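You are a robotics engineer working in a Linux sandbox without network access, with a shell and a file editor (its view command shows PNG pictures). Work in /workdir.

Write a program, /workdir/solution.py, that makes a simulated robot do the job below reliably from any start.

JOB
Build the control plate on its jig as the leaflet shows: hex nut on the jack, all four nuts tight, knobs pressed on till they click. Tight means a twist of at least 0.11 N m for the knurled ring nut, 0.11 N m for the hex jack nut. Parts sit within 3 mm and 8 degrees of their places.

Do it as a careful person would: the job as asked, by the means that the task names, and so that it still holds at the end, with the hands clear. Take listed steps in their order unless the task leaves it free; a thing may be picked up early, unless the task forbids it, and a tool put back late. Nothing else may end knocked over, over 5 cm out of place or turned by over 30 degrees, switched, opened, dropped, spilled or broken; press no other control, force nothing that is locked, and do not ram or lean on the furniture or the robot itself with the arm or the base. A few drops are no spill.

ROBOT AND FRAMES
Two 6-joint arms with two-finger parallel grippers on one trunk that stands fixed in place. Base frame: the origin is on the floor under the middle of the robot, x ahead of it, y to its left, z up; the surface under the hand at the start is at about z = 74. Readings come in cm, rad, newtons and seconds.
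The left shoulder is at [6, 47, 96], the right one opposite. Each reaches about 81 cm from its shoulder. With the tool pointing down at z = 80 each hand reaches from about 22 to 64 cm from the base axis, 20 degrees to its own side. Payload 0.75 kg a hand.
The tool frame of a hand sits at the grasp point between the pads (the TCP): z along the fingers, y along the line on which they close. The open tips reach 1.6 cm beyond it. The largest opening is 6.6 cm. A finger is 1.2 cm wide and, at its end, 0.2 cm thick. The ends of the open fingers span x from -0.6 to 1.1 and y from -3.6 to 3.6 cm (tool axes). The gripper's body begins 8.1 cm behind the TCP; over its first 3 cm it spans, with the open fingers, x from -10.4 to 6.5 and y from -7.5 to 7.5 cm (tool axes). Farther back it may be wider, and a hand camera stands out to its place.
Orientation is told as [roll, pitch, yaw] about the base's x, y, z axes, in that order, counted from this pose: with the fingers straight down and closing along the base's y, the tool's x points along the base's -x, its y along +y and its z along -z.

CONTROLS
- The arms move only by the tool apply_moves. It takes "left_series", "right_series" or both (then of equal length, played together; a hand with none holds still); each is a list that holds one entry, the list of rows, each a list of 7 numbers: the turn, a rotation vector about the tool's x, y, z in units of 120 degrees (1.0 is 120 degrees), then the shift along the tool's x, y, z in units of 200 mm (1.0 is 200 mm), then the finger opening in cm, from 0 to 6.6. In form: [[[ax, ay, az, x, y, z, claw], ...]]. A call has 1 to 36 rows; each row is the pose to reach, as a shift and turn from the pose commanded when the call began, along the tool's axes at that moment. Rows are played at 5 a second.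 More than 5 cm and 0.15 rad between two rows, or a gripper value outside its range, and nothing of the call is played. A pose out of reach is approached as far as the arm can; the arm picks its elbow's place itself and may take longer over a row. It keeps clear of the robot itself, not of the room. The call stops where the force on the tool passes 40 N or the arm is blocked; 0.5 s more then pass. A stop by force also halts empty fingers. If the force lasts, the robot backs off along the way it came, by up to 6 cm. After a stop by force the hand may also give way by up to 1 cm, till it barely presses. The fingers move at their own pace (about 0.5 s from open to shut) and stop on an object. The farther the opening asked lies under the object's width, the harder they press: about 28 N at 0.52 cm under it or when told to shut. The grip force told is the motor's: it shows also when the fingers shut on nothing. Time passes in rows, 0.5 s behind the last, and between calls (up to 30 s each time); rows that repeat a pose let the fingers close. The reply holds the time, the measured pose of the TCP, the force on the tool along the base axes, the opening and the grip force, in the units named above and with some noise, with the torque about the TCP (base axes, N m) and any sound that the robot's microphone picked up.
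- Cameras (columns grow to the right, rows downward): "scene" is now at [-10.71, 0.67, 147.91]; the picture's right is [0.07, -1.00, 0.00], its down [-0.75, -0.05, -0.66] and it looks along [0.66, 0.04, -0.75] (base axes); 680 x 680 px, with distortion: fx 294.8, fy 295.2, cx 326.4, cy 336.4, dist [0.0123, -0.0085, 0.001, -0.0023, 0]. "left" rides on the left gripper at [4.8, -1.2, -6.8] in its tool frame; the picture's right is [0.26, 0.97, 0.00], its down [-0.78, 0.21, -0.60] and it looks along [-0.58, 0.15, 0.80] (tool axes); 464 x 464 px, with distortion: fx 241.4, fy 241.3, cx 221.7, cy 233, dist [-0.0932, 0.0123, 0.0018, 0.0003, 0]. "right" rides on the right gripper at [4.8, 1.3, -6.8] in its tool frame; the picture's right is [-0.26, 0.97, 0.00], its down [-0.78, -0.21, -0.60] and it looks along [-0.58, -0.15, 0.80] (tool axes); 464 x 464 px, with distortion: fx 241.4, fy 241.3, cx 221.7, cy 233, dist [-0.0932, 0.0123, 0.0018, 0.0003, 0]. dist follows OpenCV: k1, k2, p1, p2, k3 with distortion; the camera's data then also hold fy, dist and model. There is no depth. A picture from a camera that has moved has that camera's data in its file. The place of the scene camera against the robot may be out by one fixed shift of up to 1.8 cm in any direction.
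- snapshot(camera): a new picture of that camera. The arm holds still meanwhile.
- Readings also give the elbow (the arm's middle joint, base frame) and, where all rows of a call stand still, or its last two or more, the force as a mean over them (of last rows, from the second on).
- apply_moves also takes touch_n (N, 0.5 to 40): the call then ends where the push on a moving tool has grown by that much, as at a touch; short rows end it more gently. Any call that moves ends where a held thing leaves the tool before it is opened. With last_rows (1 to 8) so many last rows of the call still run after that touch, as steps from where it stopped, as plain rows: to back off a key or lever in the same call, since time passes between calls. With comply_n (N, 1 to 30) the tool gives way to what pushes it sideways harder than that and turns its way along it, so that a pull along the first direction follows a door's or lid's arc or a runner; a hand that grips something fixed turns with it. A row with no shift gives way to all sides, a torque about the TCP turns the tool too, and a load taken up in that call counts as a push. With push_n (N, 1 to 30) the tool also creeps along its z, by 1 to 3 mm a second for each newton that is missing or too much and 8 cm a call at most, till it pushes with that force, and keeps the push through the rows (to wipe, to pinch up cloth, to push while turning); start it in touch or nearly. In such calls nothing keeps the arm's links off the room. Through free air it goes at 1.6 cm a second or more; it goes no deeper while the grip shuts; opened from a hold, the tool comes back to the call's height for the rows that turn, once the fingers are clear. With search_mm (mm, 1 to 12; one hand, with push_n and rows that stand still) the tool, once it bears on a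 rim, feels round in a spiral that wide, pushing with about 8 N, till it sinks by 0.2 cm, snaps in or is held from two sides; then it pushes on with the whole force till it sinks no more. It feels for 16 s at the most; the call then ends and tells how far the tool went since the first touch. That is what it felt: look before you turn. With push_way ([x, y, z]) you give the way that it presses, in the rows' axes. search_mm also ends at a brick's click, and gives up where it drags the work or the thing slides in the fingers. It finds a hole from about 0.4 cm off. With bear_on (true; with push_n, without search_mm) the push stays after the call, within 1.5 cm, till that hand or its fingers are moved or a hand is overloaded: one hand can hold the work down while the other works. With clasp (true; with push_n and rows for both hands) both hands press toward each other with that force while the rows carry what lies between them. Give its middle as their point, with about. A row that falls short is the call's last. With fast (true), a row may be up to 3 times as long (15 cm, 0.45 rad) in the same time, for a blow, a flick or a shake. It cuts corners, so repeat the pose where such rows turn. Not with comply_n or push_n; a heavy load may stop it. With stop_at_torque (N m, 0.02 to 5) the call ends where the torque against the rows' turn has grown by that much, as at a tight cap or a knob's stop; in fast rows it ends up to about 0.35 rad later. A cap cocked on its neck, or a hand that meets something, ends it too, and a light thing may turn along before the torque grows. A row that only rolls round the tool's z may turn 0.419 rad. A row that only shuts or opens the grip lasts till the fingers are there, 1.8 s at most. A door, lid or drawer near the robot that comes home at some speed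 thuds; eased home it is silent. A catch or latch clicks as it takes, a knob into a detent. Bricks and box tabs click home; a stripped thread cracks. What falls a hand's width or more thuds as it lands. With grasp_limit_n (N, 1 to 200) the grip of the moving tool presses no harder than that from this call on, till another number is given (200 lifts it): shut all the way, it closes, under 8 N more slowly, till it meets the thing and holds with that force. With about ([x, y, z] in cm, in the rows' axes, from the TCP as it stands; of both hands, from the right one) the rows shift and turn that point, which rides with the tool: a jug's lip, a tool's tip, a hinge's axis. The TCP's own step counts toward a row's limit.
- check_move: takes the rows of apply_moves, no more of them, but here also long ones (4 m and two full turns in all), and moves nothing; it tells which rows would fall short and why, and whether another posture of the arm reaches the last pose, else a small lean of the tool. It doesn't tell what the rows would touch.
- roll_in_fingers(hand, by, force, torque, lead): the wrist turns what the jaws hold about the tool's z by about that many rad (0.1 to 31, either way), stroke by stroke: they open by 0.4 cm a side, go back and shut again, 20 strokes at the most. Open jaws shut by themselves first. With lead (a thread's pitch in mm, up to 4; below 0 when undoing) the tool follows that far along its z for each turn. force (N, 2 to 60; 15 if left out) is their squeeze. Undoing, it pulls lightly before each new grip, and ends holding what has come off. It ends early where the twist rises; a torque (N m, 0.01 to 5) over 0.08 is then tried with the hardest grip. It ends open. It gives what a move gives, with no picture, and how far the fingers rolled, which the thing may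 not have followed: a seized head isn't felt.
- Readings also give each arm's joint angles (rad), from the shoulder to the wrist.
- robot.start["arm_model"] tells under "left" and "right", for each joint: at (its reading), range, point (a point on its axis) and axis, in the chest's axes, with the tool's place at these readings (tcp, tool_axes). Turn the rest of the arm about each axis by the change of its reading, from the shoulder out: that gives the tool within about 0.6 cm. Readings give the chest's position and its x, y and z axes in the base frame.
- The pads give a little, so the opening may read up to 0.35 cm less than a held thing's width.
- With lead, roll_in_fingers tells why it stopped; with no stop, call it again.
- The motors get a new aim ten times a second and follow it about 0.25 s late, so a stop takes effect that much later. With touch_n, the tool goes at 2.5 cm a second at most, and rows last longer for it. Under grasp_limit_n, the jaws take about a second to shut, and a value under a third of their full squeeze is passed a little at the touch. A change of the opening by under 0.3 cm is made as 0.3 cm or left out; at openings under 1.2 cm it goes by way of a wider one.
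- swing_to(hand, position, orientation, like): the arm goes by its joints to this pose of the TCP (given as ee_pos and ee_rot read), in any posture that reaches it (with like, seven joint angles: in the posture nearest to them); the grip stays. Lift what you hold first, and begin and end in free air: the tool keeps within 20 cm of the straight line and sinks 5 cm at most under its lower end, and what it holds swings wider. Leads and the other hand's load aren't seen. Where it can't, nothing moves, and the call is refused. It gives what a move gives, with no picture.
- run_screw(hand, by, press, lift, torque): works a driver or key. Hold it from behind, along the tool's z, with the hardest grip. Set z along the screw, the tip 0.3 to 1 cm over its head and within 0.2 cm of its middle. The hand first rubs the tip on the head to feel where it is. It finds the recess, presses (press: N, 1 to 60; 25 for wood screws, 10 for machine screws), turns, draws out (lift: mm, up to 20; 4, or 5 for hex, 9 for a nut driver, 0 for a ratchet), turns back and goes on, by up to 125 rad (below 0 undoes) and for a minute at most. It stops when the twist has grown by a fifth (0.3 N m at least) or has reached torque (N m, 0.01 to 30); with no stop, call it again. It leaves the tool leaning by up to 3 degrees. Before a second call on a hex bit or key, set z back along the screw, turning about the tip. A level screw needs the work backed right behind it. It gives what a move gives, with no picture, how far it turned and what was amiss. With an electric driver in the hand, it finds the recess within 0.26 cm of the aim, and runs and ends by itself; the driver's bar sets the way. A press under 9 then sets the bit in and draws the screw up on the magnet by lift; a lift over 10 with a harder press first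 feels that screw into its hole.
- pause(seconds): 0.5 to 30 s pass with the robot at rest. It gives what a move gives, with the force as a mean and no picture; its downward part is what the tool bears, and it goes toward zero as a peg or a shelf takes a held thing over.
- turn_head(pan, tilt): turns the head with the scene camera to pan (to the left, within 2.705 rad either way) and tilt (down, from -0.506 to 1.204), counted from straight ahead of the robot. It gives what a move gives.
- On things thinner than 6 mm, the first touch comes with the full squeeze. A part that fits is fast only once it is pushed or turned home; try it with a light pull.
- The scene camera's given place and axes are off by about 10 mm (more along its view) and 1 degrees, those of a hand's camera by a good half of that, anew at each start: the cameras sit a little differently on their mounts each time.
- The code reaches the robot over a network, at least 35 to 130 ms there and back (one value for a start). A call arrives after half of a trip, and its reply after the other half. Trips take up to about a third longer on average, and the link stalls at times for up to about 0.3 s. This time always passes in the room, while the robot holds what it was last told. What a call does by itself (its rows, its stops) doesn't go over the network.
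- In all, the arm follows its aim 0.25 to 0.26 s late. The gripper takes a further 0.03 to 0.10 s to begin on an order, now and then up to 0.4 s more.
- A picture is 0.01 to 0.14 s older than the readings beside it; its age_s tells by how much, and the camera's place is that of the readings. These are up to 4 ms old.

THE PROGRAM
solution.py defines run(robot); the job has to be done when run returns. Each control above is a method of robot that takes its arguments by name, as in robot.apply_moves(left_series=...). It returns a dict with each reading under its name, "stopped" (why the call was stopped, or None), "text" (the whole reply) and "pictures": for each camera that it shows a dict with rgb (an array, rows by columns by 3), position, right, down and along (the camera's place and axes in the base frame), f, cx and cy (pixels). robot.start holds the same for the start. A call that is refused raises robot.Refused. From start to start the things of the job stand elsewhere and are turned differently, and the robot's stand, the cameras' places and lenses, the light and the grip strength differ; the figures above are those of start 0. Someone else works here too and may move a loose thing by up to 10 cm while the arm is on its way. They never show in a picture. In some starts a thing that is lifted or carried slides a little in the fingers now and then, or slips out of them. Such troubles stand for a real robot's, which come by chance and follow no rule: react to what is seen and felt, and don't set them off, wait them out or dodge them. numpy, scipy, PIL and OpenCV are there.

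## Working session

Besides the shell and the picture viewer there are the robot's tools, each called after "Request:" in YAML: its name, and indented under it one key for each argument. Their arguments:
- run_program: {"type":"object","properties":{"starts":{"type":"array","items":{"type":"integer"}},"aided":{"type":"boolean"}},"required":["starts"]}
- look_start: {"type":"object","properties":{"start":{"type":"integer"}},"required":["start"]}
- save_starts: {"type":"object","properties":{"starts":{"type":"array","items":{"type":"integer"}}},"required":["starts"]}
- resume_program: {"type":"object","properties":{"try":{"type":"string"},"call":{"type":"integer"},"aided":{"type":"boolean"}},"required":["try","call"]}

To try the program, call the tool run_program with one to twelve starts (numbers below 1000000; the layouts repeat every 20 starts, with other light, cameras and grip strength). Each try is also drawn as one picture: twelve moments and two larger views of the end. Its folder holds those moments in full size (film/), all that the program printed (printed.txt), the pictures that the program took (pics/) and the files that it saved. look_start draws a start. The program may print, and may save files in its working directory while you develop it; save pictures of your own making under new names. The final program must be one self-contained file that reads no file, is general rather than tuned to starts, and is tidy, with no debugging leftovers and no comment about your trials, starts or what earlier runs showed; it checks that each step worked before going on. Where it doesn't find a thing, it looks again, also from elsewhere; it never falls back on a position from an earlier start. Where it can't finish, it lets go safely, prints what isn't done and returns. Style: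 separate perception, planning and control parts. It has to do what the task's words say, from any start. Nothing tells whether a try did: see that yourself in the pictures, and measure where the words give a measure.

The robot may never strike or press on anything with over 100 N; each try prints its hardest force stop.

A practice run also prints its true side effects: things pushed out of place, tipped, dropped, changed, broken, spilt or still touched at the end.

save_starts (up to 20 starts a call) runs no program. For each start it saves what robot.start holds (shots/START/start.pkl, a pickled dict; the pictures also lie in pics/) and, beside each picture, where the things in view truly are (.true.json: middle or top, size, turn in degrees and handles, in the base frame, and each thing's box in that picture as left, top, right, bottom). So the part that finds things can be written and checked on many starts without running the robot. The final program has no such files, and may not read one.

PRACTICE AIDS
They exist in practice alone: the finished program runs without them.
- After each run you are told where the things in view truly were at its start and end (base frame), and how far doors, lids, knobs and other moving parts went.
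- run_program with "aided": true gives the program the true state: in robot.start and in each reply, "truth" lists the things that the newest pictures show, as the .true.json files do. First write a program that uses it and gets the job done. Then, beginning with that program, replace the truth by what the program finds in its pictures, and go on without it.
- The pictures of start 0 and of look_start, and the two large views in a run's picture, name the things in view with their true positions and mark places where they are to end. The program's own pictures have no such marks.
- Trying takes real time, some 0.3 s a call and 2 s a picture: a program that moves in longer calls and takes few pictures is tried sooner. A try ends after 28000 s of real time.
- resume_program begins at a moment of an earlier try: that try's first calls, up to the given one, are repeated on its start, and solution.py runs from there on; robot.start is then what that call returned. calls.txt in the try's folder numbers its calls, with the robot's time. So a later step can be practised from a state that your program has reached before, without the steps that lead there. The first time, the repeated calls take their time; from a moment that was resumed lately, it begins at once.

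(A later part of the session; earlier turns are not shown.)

```bash
cd /workdir; cat src/5_arm.py
```

```text
# ============================================================ control: one arm

FLANGE = np.array([[0, 0, 1.0], [0, 1, 0], [-1, 0, 0]])
FINGERS_DOWN = np.diag([-1.0, 1, -1])
JOINT_AXES = (UP, Y_AXIS, Y_AXIS, X_AXIS, Y_AXIS, X_AXIS)
FULL_OPEN = 6.6
SOFTNESS = np.array([0, 1, 0.9, 2.5, 2.3, 0])
CREEP = 0.04                                # how far a hand that has come down sinks on in one call
LEARNING = (0.4, 0.6, 0.3, 0.3, 0.3, 0.3)
SURE_PLAY = (0.7, 0.9, 0.7, 0.7, 0.7, 0.7)


class Linkage:
    """The arm's kinematics. Joints: waist, shoulder, elbow bend, forearm roll, wrist pitch, wrist roll."""

    def __init__(self, model, chest):
        points = np.array(model["point"], float)
        self.shoulder = points[1] + chest
        self.upper, self.fore = norm(points[3] - points[1]), norm(points[5] - points[3])
        self.hand = norm(model["tcp"] - points[5])
        self.reach = np.sqrt(self.upper ** 2 + self.fore ** 2 + 2 * self.upper * self.fore * np.cos(0.39))
        rise = np.arcsin((points[3, 2] - points[1, 2]) / self.upper)
        if (points[3] - points[1])[:2] @ (points[5] - points[1])[:2] < 0:
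            rise = np.pi - rise
        self.lowest = model["range"][1][1] - model["at"][1] - rise
        self.roll_limit = model["range"][6][1]

    def chain(self, q):
        """Tool pose, and the axis and a point of each joint."""
        R, at, axes, points = np.eye(3), self.shoulder, [], []
        for axis, angle, length in zip(JOINT_AXES, q, (0, self.upper, self.fore, 0, 0, self.hand)):
            axes.append(R @ axis)
            points.append(at)
            R = R @ turn(axis * angle)
            at = at + R[:, 0] * length
        return pose(at, R @ FLANGE), np.array(axes), np.array(points)

    def tool(self, q):
        return self.chain(q)[0]

    def joints(self, T):
        """Joint angles for a tool pose or a stack of them; beyond reach the elbow is straight."""
        wrist = T[..., :3, 3] - self.hand * T[..., :3, 2] - self.shoulder
        waist = np.arctan2(wrist[..., 1], wrist[..., 0])
        cosine = ((wrist * wrist).sum(-1) - self.upper ** 2 - self.fore ** 2) / (2 * self.upper * self.fore)
        bend = np.arccos(np.clip(cosine, -1, 1))
        shoulder = (-np.arctan2(wrist[..., 2], norm(wrist[..., :2], axis=-1))
                    - np.arctan2(self.fore * np.sin(bend), self.upper + self.fore * np.cos(bend)))
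        forearm = Rotation.from_euler("ZY", np.c_[waist.ravel(), (shoulder + bend).ravel()]).as_matrix()
        M = forearm.reshape(waist.shape + (3, 3)).swapaxes(-1, -2) @ T[..., :3, :3] @ FLANGE.T
        return np.stack([waist, shoulder, bend, np.arctan2(M[..., 1, 0], -M[..., 2, 0]),
                         np.arccos(np.clip(M[..., 0, 0], -1, 1)), np.arctan2(M[..., 0, 1], M[..., 0, 2])], -1)

    def slack(self, q):
        """The smallest angle left to a limit or a singular posture."""
        _, shoulder, bend, forearm, pitch, roll = np.moveaxis(q, -1, 0)
        return np.min([self.lowest - 0.04 - shoulder, (bend - 0.36) / 2, 2.7 - bend, 1.5 - abs(forearm),
                       pitch - 0.3, 2.1 - pitch, self.roll_limit - 0.12 - abs(roll)], axis=0)


class Calibration:
    """Kalman filter for where the arm truly is: its base, its joints' zeros and its camera's mount."""

    SIGHTING = np.diag(np.square([0.02] * 3 + [0.0008] * 3))

    def __init__(self, linkage, base, mount):
        self.linkage, self.base, self.mount = linkage, base, mount.copy()
        self.zeros = np.zeros(6)
        self.spread = np.diag(np.square([2.0, 2.0, 0.7, 0.006, 0.006, 0.05]
                                        + [0.02, 0.012, 0.012, 0.045, 0.04, 0.055] + [0.45] * 3 + [0.008] * 3))

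    def tool(self, q):
        return self.base @ self.linkage.tool(q + self.zeros)

    def joints(self, T):
        return self.linkage.joints(inverse(self.base) @ T) - self.zeros

    def rates(self, q, pivot):
        """The twist of the camera about pivot for each unit of each unknown."""
        tool, axes, points = self.linkage.chain(q + self.zeros)
        axes, points, camera = axes @ self.base[:3, :3].T, carry(self.base, points), self.base @ tool @ self.mount
        frame = (self.base @ tool)[:3, :3].T

        def spins(directions, through):
            return np.c_[np.cross(directions, pivot - through), directions]

        def slides(directions):
            return np.c_[directions, np.zeros((3, 3))]

        return np.vstack([slides(np.eye(3)), spins(np.eye(3), np.zeros(3)), spins(axes, points),
                          slides(frame), spins(frame, camera[:3, 3])]).T

    def doubt(self, q, pivot):
        J = self.rates(q, pivot)
        return J @ self.spread @ J.T + self.SIGHTING

    def absorb(self, J, error, noise):
        gain = self.spread @ J.T @ np.linalg.inv(J @ self.spread @ J.T + noise)
        step = gain @ error
        self.spread = self.spread - gain @ J @ self.spread
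        self.spread = (self.spread + self.spread.T) / 2
        self.base = twist(step[:6], np.zeros(3)) @ self.base
        self.zeros = self.zeros + step[6:12]
        self.mount = twist(step[12:], self.mount[:3, 3]) @ self.mount

    def learn_camera(self, q, camera, information, pivot):
        """Take in a measured camera pose."""
        self.spread[:3, :3] += np.eye(3) * 0.012 ** 2
        noise = np.linalg.inv(information + 1e-3 * np.eye(6)) + self.SIGHTING
        error = untwist(camera @ inverse(self.tool(q) @ self.mount), pivot)
        self.absorb(self.rates(q, pivot), error, noise)

    def learn_mount(self, mount, information):
        """Take in a measured pose of the camera in the tool frame."""
        noise = np.linalg.inv(information + 1e-3 * np.eye(6)) + self.SIGHTING / 2
        self.absorb(np.eye(18)[12:], untwist(mount @ inverse(self.mount), self.mount[:3, 3]), noise)


class Arm:
    """Moves one arm in the work frame, making up for the friction of its joints."""

    def __init__(self, robot, side):
        self.robot, self.side = robot, side
        self.linkage = Linkage(robot.start["arm_model"][side], np.array(robot.start["chest position"]))
        self.clicks = 0                 # how many have been heard
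        self.take(robot.start)
        self.told_mount = inverse(self.linkage.tool(self.q)) @ View(robot.start["pictures"][side]).told
        self.cal = Calibration(self.linkage, np.eye(4), self.told_mount)
        self.order = self.q.copy()      # the joint angles last commanded
        self.in_step = False            # whether that order is known exactly
        self.claw, self.squeeze = FULL_OPEN, 200
        # How far each joint stays off its order after it has moved up (row 0) or down (row 1).
        self.lag = np.array([[-2, 4, -4, -3, -3, -5], [2, 45, 9, 3, 6, 5]]) * 1e-3
        self.play_used = np.full(6, 0.5)    # 1 where a joint is about to move up, 0 where down

    def take(self, reply):
        R = Rotation.from_euler("xyz", reply[self.side + "_ee_rot"]).as_matrix() @ FINGERS_DOWN
        self.q = self.linkage.joints(pose(reply[self.side + "_ee_pos"], R))
        self.opening = reply[self.side + "_width"]
        self.force = np.array(reply[self.side + "_force"])
        self.moment = np.array(reply[self.side + "_moment"])
        self.reply = reply
        self.clicks += "snap" in reply["text"] or "click" in reply["text"]
        if reply.get("stopped") or "heard" in reply["text"]: note('TEXT', self.side, reply["stopped"], [l for l in reply["text"].split("\n") if not l.startswith(("left_", "right_", "chest", "head pan", "time"))])

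    @property
    def tool(self):
        return self.cal.tool(self.q)

    def slack(self, T):
        return self.linkage.slack(self.cal.joints(T))

    @property
    def tip(self):
        return carry(self.tool, TIP)

    @property
    def shoulder(self):
        return carry(self.cal.base, self.linkage.shoulder)

    def wrist(self, T):
        return T[:3, 3] - self.linkage.hand * T[:3, 2]

    def beyond_reach(self, T):
        """The level way by which the wrist lies too far out for a tool pose, zero if it does not."""
        out = self.wrist(T) - self.shoulder
        return unit(out * [1, 1, 0]) * max(0, norm(out[:2]) - np.sqrt(self.linkage.reach ** 2 - out[2] ** 2))

    def call(self, control, **arguments):
        try:
            return getattr(self.robot, control)(**arguments)
        except self.robot.Refused as refusal:
            raise Trouble(f"a move was refused: {refusal}") from None

    def snapshot(self):
        view = View(self.robot.snapshot(camera=self.side)["pictures"][self.side])
        view.q, view.opening = self.q, self.opening
        self.locate(view)
        return view

    def locate(self, view):
        """Set a view's camera and fingers from the calibration."""
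        view.tool = self.cal.tool(view.q)
        view.T = view.tool @ self.cal.mount
        view.screens = fingers_at(view.tool, view.opening)

    def play(self, orders, claw=None, **options):
        """Command a list of joint angles, one for each row."""
        self.claw = self.claw if claw is None else float(np.clip(claw, 0, FULL_OPEN))
        poses, last = [], self.order
        for order in orders:
            step = untwist(inverse(self.linkage.tool(last)) @ self.linkage.tool(order), np.zeros(3))
            swing = max(norm(step[3:]), abs(order - last).max())
            parts = int(max(norm(step[:3]) / 4.2, swing / (0.4 if options.get("fast") else 0.135))) + 1
            poses += [last + (order - last) * (k + 1) / parts for k in range(parts)]
            last = order
        while poses:
            back, rows = inverse(self.linkage.tool(self.order)), []
            for order in poses[:36]:
                step = untwist(back @ self.linkage.tool(order), np.zeros(3))
                if rows and norm(step[3:]) > 2.6:
                    break
                rows.append([*map(float, step[3:] / deg(120)), *map(float, step[:3] / 20), self.claw])
            reply = self.call("apply_moves", **{self.side + "_series": [rows]}, **options)
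            band = np.maximum(self.lag[1] - self.lag[0], 2e-3) * SURE_PLAY
            for order in poses[:len(rows)]:
                self.play_used, self.order = np.clip(self.play_used + (order - self.order) / band, 0, 1), order
            poses = poses[len(rows):]
            self.take(reply)
            if reply["stopped"]:
                self.order, self.play_used, self.in_step = self.q.copy(), np.clip(self.lag[1] / band, 0, 1), False
                return reply["stopped"]
        return None

    def swing(self, q):
        """Go to joint angles by an absolute order, so that the commanded pose is known exactly."""
        T = self.linkage.tool(q)
        angles = Rotation.from_matrix(T[:3, :3] @ FINGERS_DOWN).as_euler("xyz")
        reply = self.call("swing_to", hand=self.side, position=T[:3, 3].tolist(), orientation=angles.tolist())
        self.take(reply)
        self.in_step = not reply["stopped"]
        self.order, self.play_used = (q if self.in_step else self.q).copy(), np.full(6, 0.5)
        self.check(reply["stopped"])

    def path(self, goals, pace, fast=False, q=None):
        """Joint angles along straight lines of the tool through the goals."""
        route, q = [], self.q if q is None else q
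        for goal in goals:
            start, end = self.cal.tool(q), self.cal.joints(goal)
            if self.linkage.slack(end) < -0.05:
                raise Trouble("out of reach")
            count = int(max(norm(goal[:3, 3] - start[:3, 3]) / pace, norm(goal[:3, 2] - start[:3, 2]) / 0.08,
                            abs(end[5] - q[5]) / (0.35 if fast else 0.125))) + 1
            for share in np.arange(1, count + 1) / count:
                axis = unit(start[:3, 2] + share * (goal[:3, 2] - start[:3, 2]))
                side = unit(np.cross(axis, X_AXIS))
                joints = self.cal.joints(pose(start[:3, 3] + share * (goal[:3, 3] - start[:3, 3]),
                                              np.c_[np.cross(side, axis), side, axis]))
                joints[5] = q[5] + share * (end[5] - q[5])
                route.append(joints)
            q = end
        return route

    def orders(self, route):
        """The orders for a route, each joint ahead by its lag, and the way that each joint moves last."""
        at, order, heading, orders = self.q, self.order, np.zeros(6), []
        for q in route:
            moves = abs(q - at) > 6e-4
            heading = np.where(moves, np.sign(q - at), heading)
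            order = np.where(moves, q - np.where(heading > 0, *self.lag), order)
            at = np.where(moves, q, at)
            orders.append(order)
        return orders, heading

    def follow(self, route, claw=None, free=True, **options):
        """Run through joint angles; in free air, learn the joints' lags."""
        start, (orders, heading) = self.q, self.orders(route)
        stopped = self.play(orders + orders[-1:], claw, **options)
        if free and self.in_step:
            for j in np.flatnonzero(heading):
                row, gone = int(heading[j] < 0), (self.q[j] - start[j]) * heading[j]
                lag = self.q[j] - self.order[j]
                if abs(gone) > 2e-3 or (self.lag[row, j] - lag) * heading[j] > 0:
                    self.lag[row, j] += np.clip(LEARNING[j] * (lag - self.lag[row, j]), -0.005, 0.005)
        return stopped

    def move(self, *goals, claw=None, pace=2.5, **options):
        """Go through tool poses in free air."""
        self.check(self.follow(self.path(goals, pace, options.get("fast")), claw, **options))

    def steps(self, shift, point=TIP):
        """Joint steps for a small shift of a point of the tool, by the shoulder and the light wrist joints."""
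        tool, axes, points = self.linkage.chain(self.q + self.cal.zeros)
        rates = np.cross(axes, carry(tool, point) - points) @ self.cal.base[:3, :3].T
        ease = np.array([0.1, 1, 0.1, 1, 1, 0])
        return ease * (np.linalg.pinv(rates.T * ease) @ shift)

    def taken_up(self, step):
        """The order at which the joints are just about to follow a step."""
        band = (self.lag[1] - self.lag[0]) * SURE_PLAY
        ahead = np.minimum(band * (1 - self.play_used), np.maximum(self.q - self.order - self.lag[0] + 1.5e-3, 0))
        return self.order + np.where(step > 4e-4, ahead, 0) - np.where(step < -4e-4, band * self.play_used, 0)

    def nudge(self, shift, point=TIP):
        """Shift the tool a little from where it is."""
        step, count = self.steps(shift, point), int(norm(shift) / 0.2) + 1
        if shift[2] < 0.1:
            step[1] = max(step[1], 0)
        order = self.taken_up(step)
        self.check(self.play([order + step * min(1, (k + 1) / count) for k in range(count + 1)]))

    def glide(self, goal, point=TIP, sideways=0.08, over=0.07, under=0.14):
        """Come down until a point of the tool is where the goal puts it; tells what is left."""
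        for left in range(8, -1, -1):
            miss = carry(goal, point) - carry(self.tool, point)
            drop = -miss[2]
            aligned = norm(miss[:2]) < sideways * (1 + 0.2 * max(0, 5 - left))
            if left == 0 or aligned and -under < drop < over:
                note('glide', 8 - left, miss)
                return miss
            if drop < -under:
                self.move(shifted(self.tool, UP * (1.2 - drop)), shifted(goal, UP * 0.5), pace=0.5)
            else:
                share = 1.0 if drop < 0.3 and (aligned or left < 4) else 0.6
                self.nudge(np.r_[miss[:2], -max(drop * share - CREEP, 0)], point)

    def sink(self, goal, point=TIP, firmness=0.45, pace=0.25):
        """Come down to a goal until the tool bears lightly on something; tells how high over the goal it is."""
        def miss():
            return carry(goal, point) - carry(self.tool, point)

        owed = 0.0
        for _ in range(14):
            left = -miss()[2]
            if left < 0.08 or owed > firmness:
                break
            step = min(left, pace + 0.15 * (owed < 0.05 and left > 0.6))
            self.nudge(np.r_[miss()[:2], -step], point)
            owed = max(0, owed + step - left - miss()[2])
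        note('sink', _, owed, miss(), self.force)
        return -miss()[2]

    def relax(self, claw=None):
        """Stop pressing on whatever the tool touches."""
        self.check(self.play([self.q - self.lag.mean(0)] * 2, claw))
        self.play_used[:] = 0.5

    def bearing(self, depth):
        """The joint steps that press straight down, as hard as a spring sunk by depth."""
        tool, axes, points = self.linkage.chain(self.q + self.cal.zeros)
        levers = -np.cross(axes, carry(tool, TIP) - points)[:, 2]
        step = levers * SOFTNESS
        return step * depth / (step @ levers)

    def wiggle(self, radius, depth, spin=0.0, turns=3):
        """Bear down while the wrist leads the tool round a widening spiral."""
        down = self.bearing(depth)
        order, share = self.taken_up(down * [0, 1, 0, 0, 0, 0]) + down, np.arange(1, 11 * turns + 1) / (11 * turns)
        size, phase = (0.08 + radius * share) / 21.5, 2 * np.pi * turns * share
        orders = np.tile(order, (len(share), 1))
        orders[:, 3:] += np.c_[size * np.sin(phase), size * np.cos(phase), spin * np.sin(phase * 5 / 3)]
        self.check(self.play([*orders, order, order]))

    def circling(self, pivot, arc, pace, sway):
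        """A route that turns the tool round an upright axis while shoulder and elbow rest.

        The wrist sways sideways by up to sway, to keep the fingers level where the tool has to lean."""
        start, route = self.tool, []
        out = unit((pivot - self.shoulder) * [1, 1, 0])
        side, behind = np.cross(UP, out), pivot - self.wrist(start)
        for angle in np.linspace(0, arc, int(abs(arc) / pace) + 2)[1:]:
            T, q = twist(np.r_[0, 0, 0, UP * angle], pivot) @ start, self.q.copy()
            if sway:
                offset = np.clip((behind @ out) * (T[:3, 1] @ out) / max(T[:3, 1] @ side, 0.01), -sway, sway)
                q[0] += (offset + behind @ side) / ((pivot - behind - self.shoulder) @ out)
            wrist = self.wrist(self.cal.tool(q))
            R = turn(np.cross(unit(pivot - self.wrist(T)), unit(pivot - wrist))) @ T[:3, :3]
            route.append(self.cal.joints(pose(wrist + self.linkage.hand * R[:, 2], R)))
        return route

    def screw(self, route, depth, **options):
        """Run through joint angles while bearing down."""
        down = self.bearing(depth)
        extra = self.taken_up(down * [0, 1, 0, 0, 0, 0]) + down - self.order
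        orders = [order + extra for order in self.orders(route)[0]]
        return self.play([self.order + extra] + orders + orders[-1:], **options)

    @staticmethod
    def check(stopped):
        if stopped:
            raise Trouble("the arm was stopped")

    def grip(self, opening, squeeze=None):
        """Move the fingers alone."""
        options = {}
        if squeeze is not None and squeeze != self.squeeze:
            self.squeeze = options["grasp_limit_n"] = squeeze
        self.play([self.order], opening, **options)
```

```bash
cd /workdir; cat src/7_plan.py; cat dev/main.py dev/opts.py; cat solution.py
```

```text
# ============================================================ planning

LEANS = deg([0] + [way * lean for lean in (3, 6, 9, 12, 16, 20, 25, 30, 35, 40, 45) for way in (-1, 1)])
RELAY_COST = 1.5
SPREAD_TO_TAKE = 1.6                        # how much wider than a part the fingers come down
SPREAD_TO_TURN = 0.95                       # and how much wider than a nut they turn back
PAD_TILT = deg(3.5)                         # how far the fingers may be off level on a nut
SWAY = 2.2                                  # how far the wrist may sway to keep them so
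UNSEEN_HEIGHT = 3.3                         # no loose thing is taller


def hold(height, yaw, lean, tilt=0.0, width=0.0, offset=0.0):
    """The tool's pose in the frame of a part that it holds, the low corner of the higher tip at a height."""
    frame = turn(UP * yaw) @ turn(X_AXIS * tilt)
    R = frame @ turn(Y_AXIS * lean) @ FINGERS_DOWN
    inset = min(0.22, 1.5 * abs(lean))
    rise = (TIP_X1 - TIP[0] - inset) * abs(np.sin(lean)) - width / 2 * abs(np.tan(tilt))
    return pose(UP * height + frame @ (offset, 0, rise) - R @ (TIP - X_AXIS * np.sign(lean) * inset), R)


@functools.cache
def grasps(kind):
    """Ways to hold a kind of part, by turn about its axis and by variant, and what speaks against each variant."""
    yaws, variants = deg(np.arange(0, 360, 60 if kind is HEX_NUT else 10)), [(lean, 0, 0) for lean in LEANS]
    if kind is PLATE:
        yaws = deg([90, 270])
        variants = list(itertools.product(LEANS, deg([0, -4, 4, -8, 8, -12, 12]), np.arange(-6, 7) * 1.05))
    table = [[hold(kind.grip_height, yaw, lean, tilt, kind.grip_width, offset) for lean, tilt, offset in variants]
             for yaw in yaws]
    return np.array(table), np.array([(offset / 5) ** 2 / 2 for _, _, offset in variants])


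def hand_points(*openings):
    """Points on the outside of the hand, in its tool frame."""
    tip, root = FINGER_END[:4], FINGER_END[4:]
    rings = [tip + (root - tip) * share for share in (0, 0.12, 0.26, 0.42, 0.6, 0.8, 1)]
    finger = np.vstack([np.vstack([ring[:2], np.linspace(ring[2], ring[3], 4)]) for ring in rings] + [FINGER_ROOT[4:8]])
    fingers = [(finger + Y_AXIS * opening / 2) * [1, side, 1] for opening in openings for side in (1, -1)]
    return np.vstack(fingers + [HAND_BODY.corners])


class Obstacles:
    """What the hand has to keep clear of."""

    def __init__(self, bodies):
        self.relief = Relief(bodies)
        self.near, self.wide = (cv2.dilate(self.relief.grid, cv2.getStructuringElement(cv2.MORPH_ELLIPSE, (size, size)))
                                for size in (3, 11))

    @staticmethod
    def heights(points, grid):
        """How high points lie over a relief and over the leaflets."""
        return points[..., 2] - np.maximum(grid[Relief.cells(points)], (points[..., 0] - LEAFLET_FOOT) / LEAFLET_SLANT)

    def clearance(self, points):
        """How far points lie over all that is known and over any loose thing that is not."""
        return min(self.heights(points, self.wide).min(), points[..., 2].min() - UNSEEN_HEIGHT)

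    def free(self, point, radius):
        disc = np.vstack([level(circle(r, sides=16), 0) for r in np.arange(0.3, radius, 0.6)])
        return not self.wide[Relief.cells(point + disc)].any()


def spread_over(tools, points):
    return points @ tools[..., :3, :3].swapaxes(-1, -2) + tools[..., None, :3, 3]


def rate_poses(arm, obstacles, kind, tools, extra=0.0):
    """For tool poses that take or leave a part: what speaks against each, and how far it has to be raised.

    With extra leeway for raising, the arm's limits are also taken less strictly."""
    cost, lift = np.full(tools.shape[:-2], np.inf), np.zeros(tools.shape[:-2])
    joints = arm.cal.joints(tools)
    slack = np.minimum(arm.linkage.slack(joints), arm.slack(shifted(tools, UP * 2.5)))
    lean, tilt = np.arccos(np.clip(-tools[..., 2, 2], -1, 1)), abs(tools[..., 2, 1])
    good = (slack > (-0.03 if extra else 0.005)) & (lean < deg(58 if extra else 52)) & (tilt < (0.32 if extra else 0.24))
    if good.any():
        points = spread_over(tools[good], hand_points(kind.grip_width + 0.6, kind.grip_width + SPREAD_TO_TAKE))
        lift[good] = np.maximum(-obstacles.heights(points, obstacles.near).min(-1), 0)
        crowding = np.clip(-obstacles.heights(points, obstacles.wide) - lift[good, None], 0, 0.5).mean(-1)
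        cost[good] = 12 * crowding
    cost += ((lean / kind.easy_lean) ** 2 + (tilt / 0.16) ** 2 + (lift / kind.leeway) ** 2) / 2
    cost += 0.3 * np.clip(1 - slack / 0.04, 0, 2) + 0.5 * np.clip(2 - joints[..., 2] / 0.35, 0, 1) ** 2
    cost += 0.06 * (joints[..., 5] / 2) ** 4
    return np.where(lift > kind.leeway + extra, np.inf, cost), lift


def pairings(first, second):
    """For each turn of a part between two places: the least cost of a grasp that suits both, and its index."""
    total = np.array([first + np.roll(second, -steps, 0) for steps in range(len(first))]).reshape(len(first), -1)
    return total.min(1), total.argmin(1)


def same_looks(kind, count):
    """The steps out of count to a full turn after which a kind of part looks the same."""
    return range(0, count, 1 if kind.period is None else max(1, round(kind.period * count / (2 * np.pi))))


def waysides(arms, obstacles, kind):
    """Free places where a part can be set down, those best reached by both arms first."""
    def remoteness(point):
        return max(norm((point - arm.shoulder)[:2]) for arm in arms)

    if kind is PLATE:
        return [pose(PLATE_STAND)]
    places = []
    grid = [np.array([x, y, 0.0]) for x in np.arange(BENCH[0] + 5, -5, 2.5) for y in np.arange(-12, 21, 2.5)]
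    for point in sorted(grid, key=remoteness):
        if len(places) < 3 and all(norm(point - p) > 4 for p in places) and obstacles.free(point, 3.5):
            places.append(point)
    if kind in RINGS:
        around = level(circle(0.78, sides=8), 0)
        pegs = [peg for peg in PEGS if obstacles.relief.at(peg + around).max() < PEG_TOP - 0.3]
        places += sorted(pegs, key=remoteness)[:2]
    return [pose(point) for point in places]


Carry = collections.namedtuple("Carry", "cost arm part grasp touch target direct")


def plan_carry(arms, obstacles, part, goal):
    """The best way to take a part to its goal, or else to a wayside from which it can be taken there."""
    kind = part.kind
    table, drawback = grasps(kind)
    count, plans = len(table), []

    def rate(arm, T):
        return rate_poses(arm, obstacles, kind, T @ table)

    def add(cost, arm, index, target, direct):
        lift = takes[arm][1].flat[index]
        grasp = inverse(part.T) @ shifted(part.T @ table.reshape(-1, 4, 4)[index], UP * lift)
        plans.append(Carry(cost, arm, part, grasp, kind in RINGS and bool(lift > 0), target, direct))

    takes = {arm: rate(arm, part.T) for arm in arms}
    leaves = {}
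    for arm in arms:
        cost = rate(arm, goal)[0]
        leaves[arm] = np.min([np.roll(cost, -steps, 0) for steps in same_looks(kind, count)], axis=0)
        total = takes[arm][0] + leaves[arm] + drawback
        add(total.min(), arm, total.argmin(), goal, True)
    if kind is not PLATE and min(plan.cost for plan in plans) > RELAY_COST:
        for place in waysides(arms, obstacles, kind):
            there = {arm: rate(arm, place)[0] for arm in arms}
            onward = np.min([pairings(leaves[arm], there[arm])[0] for arm in arms], axis=0)
            for arm in arms:
                cost, index = pairings(takes[arm][0], there[arm])
                steps = (cost + onward).argmin()
                target = place @ upright((0, 0, 0), 2 * np.pi * steps / count)
                add(RELAY_COST + cost[steps] + onward[steps], arm, index[steps], target, False)
    return min(plans, key=lambda plan: plan.cost)


def plan_setting(arm, obstacles, kind, grip, target, extra, any_turn=False):
    """Turn a target so that a part with pose grip in the hand is best set down there: cost, pose, gap left."""
    period = deg(10) if any_turn or kind.period is None or kind is HEX_NUT else kind.period
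    targets = np.array([target @ upright((0, 0, 0), yaw) for yaw in np.arange(0, 2 * np.pi - 1e-6, period)])
    tools = targets @ inverse(grip)
    cost, lift = rate_poses(arm, obstacles, kind, tools, extra)
    cost += 0.08 * norm(tools[:, :3, 1] - arm.tool[:3, 1], axis=1)
    return cost.min(), targets[cost.argmin()], lift[cost.argmin()]


def plan_look(arm, obstacles, target, distance, roll=0.0, lean=0.0, tilt=0.0):
    """A tool pose that points at a place from a distance, leaning no more than it has to."""
    out = np.asarray(target) - arm.shoulder
    heading = turn(UP * np.arctan2(out[1], out[0])) @ turn(X_AXIS * tilt)
    for back in (0, 3, 6, 10, 15):
        for lean in np.arange(lean, deg(50), deg(3)):
            R = heading @ turn(-Y_AXIS * lean) @ turn(UP * roll) @ FINGERS_DOWN
            T = pose(target - R @ (TIP + UP * (distance + back)), R)
            if arm.slack(T) > 0.03 and obstacles.clearance(carry(T, hand_points(FULL_OPEN))) > 1:
                return T
        lean = 0.0
    raise Trouble("no place to look from")


def plan_way(arm, obstacles, goal, points):
    """Tool poses that lead up, across and down to a goal with the given points of the tool frame clear."""
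    def aloft(T, z):
        T = shifted(T, UP * max(0, z - carry(T, TIP)[2]))
        return shifted(T, -arm.beyond_reach(T))

    z = min(arm.tip[2], carry(goal, TIP)[2])
    for _ in range(8):
        way = [aloft(arm.tool, z), aloft(goal, z)]
        across = arm.path(way[1:], 1.0, True, arm.cal.joints(way[0]))
        tools = np.array([arm.cal.tool(q) for q in across[::2]] + way)
        short = 1.0 - obstacles.clearance(spread_over(tools, points))
        if short < 0:
            break
        z += short + 0.2
    return [way[0], way[0], way[1], way[1], goal]


def plan_stroke(arm, nut, height):
    """The grip from which a nut is turned furthest clockwise, by how much, and how far the wrist sways."""
    out = nut.middle - arm.shoulder
    heading, length = np.arctan2(out[1], out[0]), arm.linkage.hand + TIP_Z
    place = upright(nut.middle * [1, 1, 0], heading)
    for short in np.arange(0, 9, 0.1):      # how far the wrist stays short of the nut
        sway = SWAY * (short > length * PAD_TILT)
        half = np.arctan2(sway, short) + np.arcsin(length * PAD_TILT / np.hypot(sway, short)) if sway else 2.6
        yaw = half
        if nut.kind is HEX_NUT:
            yaw -= (heading + half - yaw_of(nut.T) + 0.1) % HEX_NUT.period - 0.1
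        if sway:
            wrist = turn(-UP * yaw) @ [-short, -np.clip(short * np.tan(min(yaw, 1.5)), -sway, sway), 0] / length
            start = place @ hold(height, yaw, np.arcsin(wrist[0]), -np.arcsin(wrist[1]), nut.kind.grip_width)
        else:
            start = place @ pose(UP * height, turn(-Y_AXIS * short / length)) @ hold(0, yaw, 0) @ pose(X_AXIS * 0.15)
        if not arm.beyond_reach(shifted(start, UP * 0.5)).any():
            return start, yaw + half, sway
    raise Trouble(f"the {nut.kind.name} is out of reach")


def plan_order(arms):
    """All steps in the leaflet's order; nuts within easy reach come first, as they steady the work for the rest."""
    def stretch(step):
        tool = step.pose(step.rest) @ hold(0, 0, 0)
        return min(norm(arm.beyond_reach(tool)) for arm in arms) * (step.kind in NUTS)

    return [step for stage in STAGES for step in sorted(stage, key=stretch)]
from harness import *
import traceback,json,sys
cv2.setNumThreads(1)
def shown(view,parts,tag,crop=True):
    items=[(p.kind.shape,p.T,(0,255,0)) for p in parts]
    if crop and parts[0].kind is not PLATE: im=overlay(view,items,3,parts[0].middle,70 if parts[0].kind in RINGS else 90); im=cv2.resize(im,(420,420),interpolation=cv2.INTER_AREA)
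    else: im=overlay(view,items,1)
    cv2.putText(im,f'{core.CALLS[0]} {tag}',(4,30),0,.55,(0,255,255),2); cv2.imwrite(f'o{core.CALLS[0]:04d}_{tag}.jpg',im,[1,88])
    B=JOB[0].bench
    d=dict(T=view.T,tool=view.tool,opening=view.opening,parts=[(p.kind.name,p.T) for p in parts],bodies=[(p.kind.name,p.T) for p in B.built.values()],loose=[(p.kind.name,p.T) for p in B.loose],focal=view.focal,centre=view.centre,lens=view.lens,png=cv2.imencode('.png',view.rgb)[1])
    pickle.dump(d,open(f'v{core.CALLS[0]:04d}_{tag}.pkl','wb'))
KINDS={k.name:k for k in RINGS+TALL_PARTS+(PLATE,)}
ALL=[s for st in STAGES for s in st]
def kind_of(n): return KINDS[n]
def step_of(i): return ALL[i]
core.Kind.__reduce__=lambda s:(kind_of,(s.name,))
core.Step.__reduce__=lambda s:(step_of,(ALL.index(s),))
JOB=[None]; TR=[None]; STOP=[None]; T0=time.time()
class Enough(Exception): pass
def check(job,task,step):
    for a in job.hands.arms: a.reply={k:v for k,v in a.reply.items() if k!='pictures'}
    pickle.dump((core.CALLS[0],job),open(f'ck{core.CALLS[0]:04d}.pkl','wb')); note('TASK',task,step.kind.name,step.y,'t',TIME[0],'cpu',round(time.process_time()),'real',round(time.time()-T0))
    if STOP[0] and STOP[0](task,step): raise Enough()
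TIME=[0]
_take=Arm.take
def take(s,reply):
    _take(s,reply); TIME[0]=reply.get('time_s')
    if TR[0] and hasattr(s,'order'):
        names=[];f=sys._getframe(1)
        while f and len(names)<4: names.append(f.f_code.co_name); f=f.f_back
        pickle.dump(dict(n=core.CALLS[0],side=s.side,who=names,q=s.q,order=s.order.copy(),tip=s.tip,force=s.force,moment=s.moment,opening=s.opening,used=s.play_used.copy(),lag=s.lag.copy(),t=TIME[0],stopped=reply.get('stopped')),TR[0]); TR[0].flush()
Arm.take=take
def start(robot,path=None):
    robot=begin(robot); core.SHOWN[0]=shown; core.CHECKS[0]=check; TR[0]=open('trace.pkl','wb')
    if path:
        job=load(path); job.robot=job.hands.robot=robot
        for a in job.hands.arms: a.robot=robot
    else: job=Job(robot)
    JOB[0]=job
    return job
def run(robot):
    path=None; s=os.getcwd().split('start')[-1]
    if robot.start['time_s']>0: path=json.load(open('/workdir/dev/resume.json'))[s]
    job=start(robot,path)
    import opts
    STOP[0]=lambda task,step: opts.stop(int(s),task,step,job)
    try:
        if not path: job.set_up()
        opts.before(int(s),job)
        job.build(); job.hands.park(); note('DONE'); print('DONE',core.CALLS[0],'calls'); opts.after(int(s),job)
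    except Enough: note('ENOUGH'); opts.after(int(s),job)
    except Exception as e:
        note('FAILED',traceback.format_exc()); print('FAILED',repr(e))
from harness import *
def stop(s,task,step,job): return False
def before(s,job): pass
def after(s,job): pass
import sys; sys.path.insert(0,'/workdir/dev')
from main import run
```

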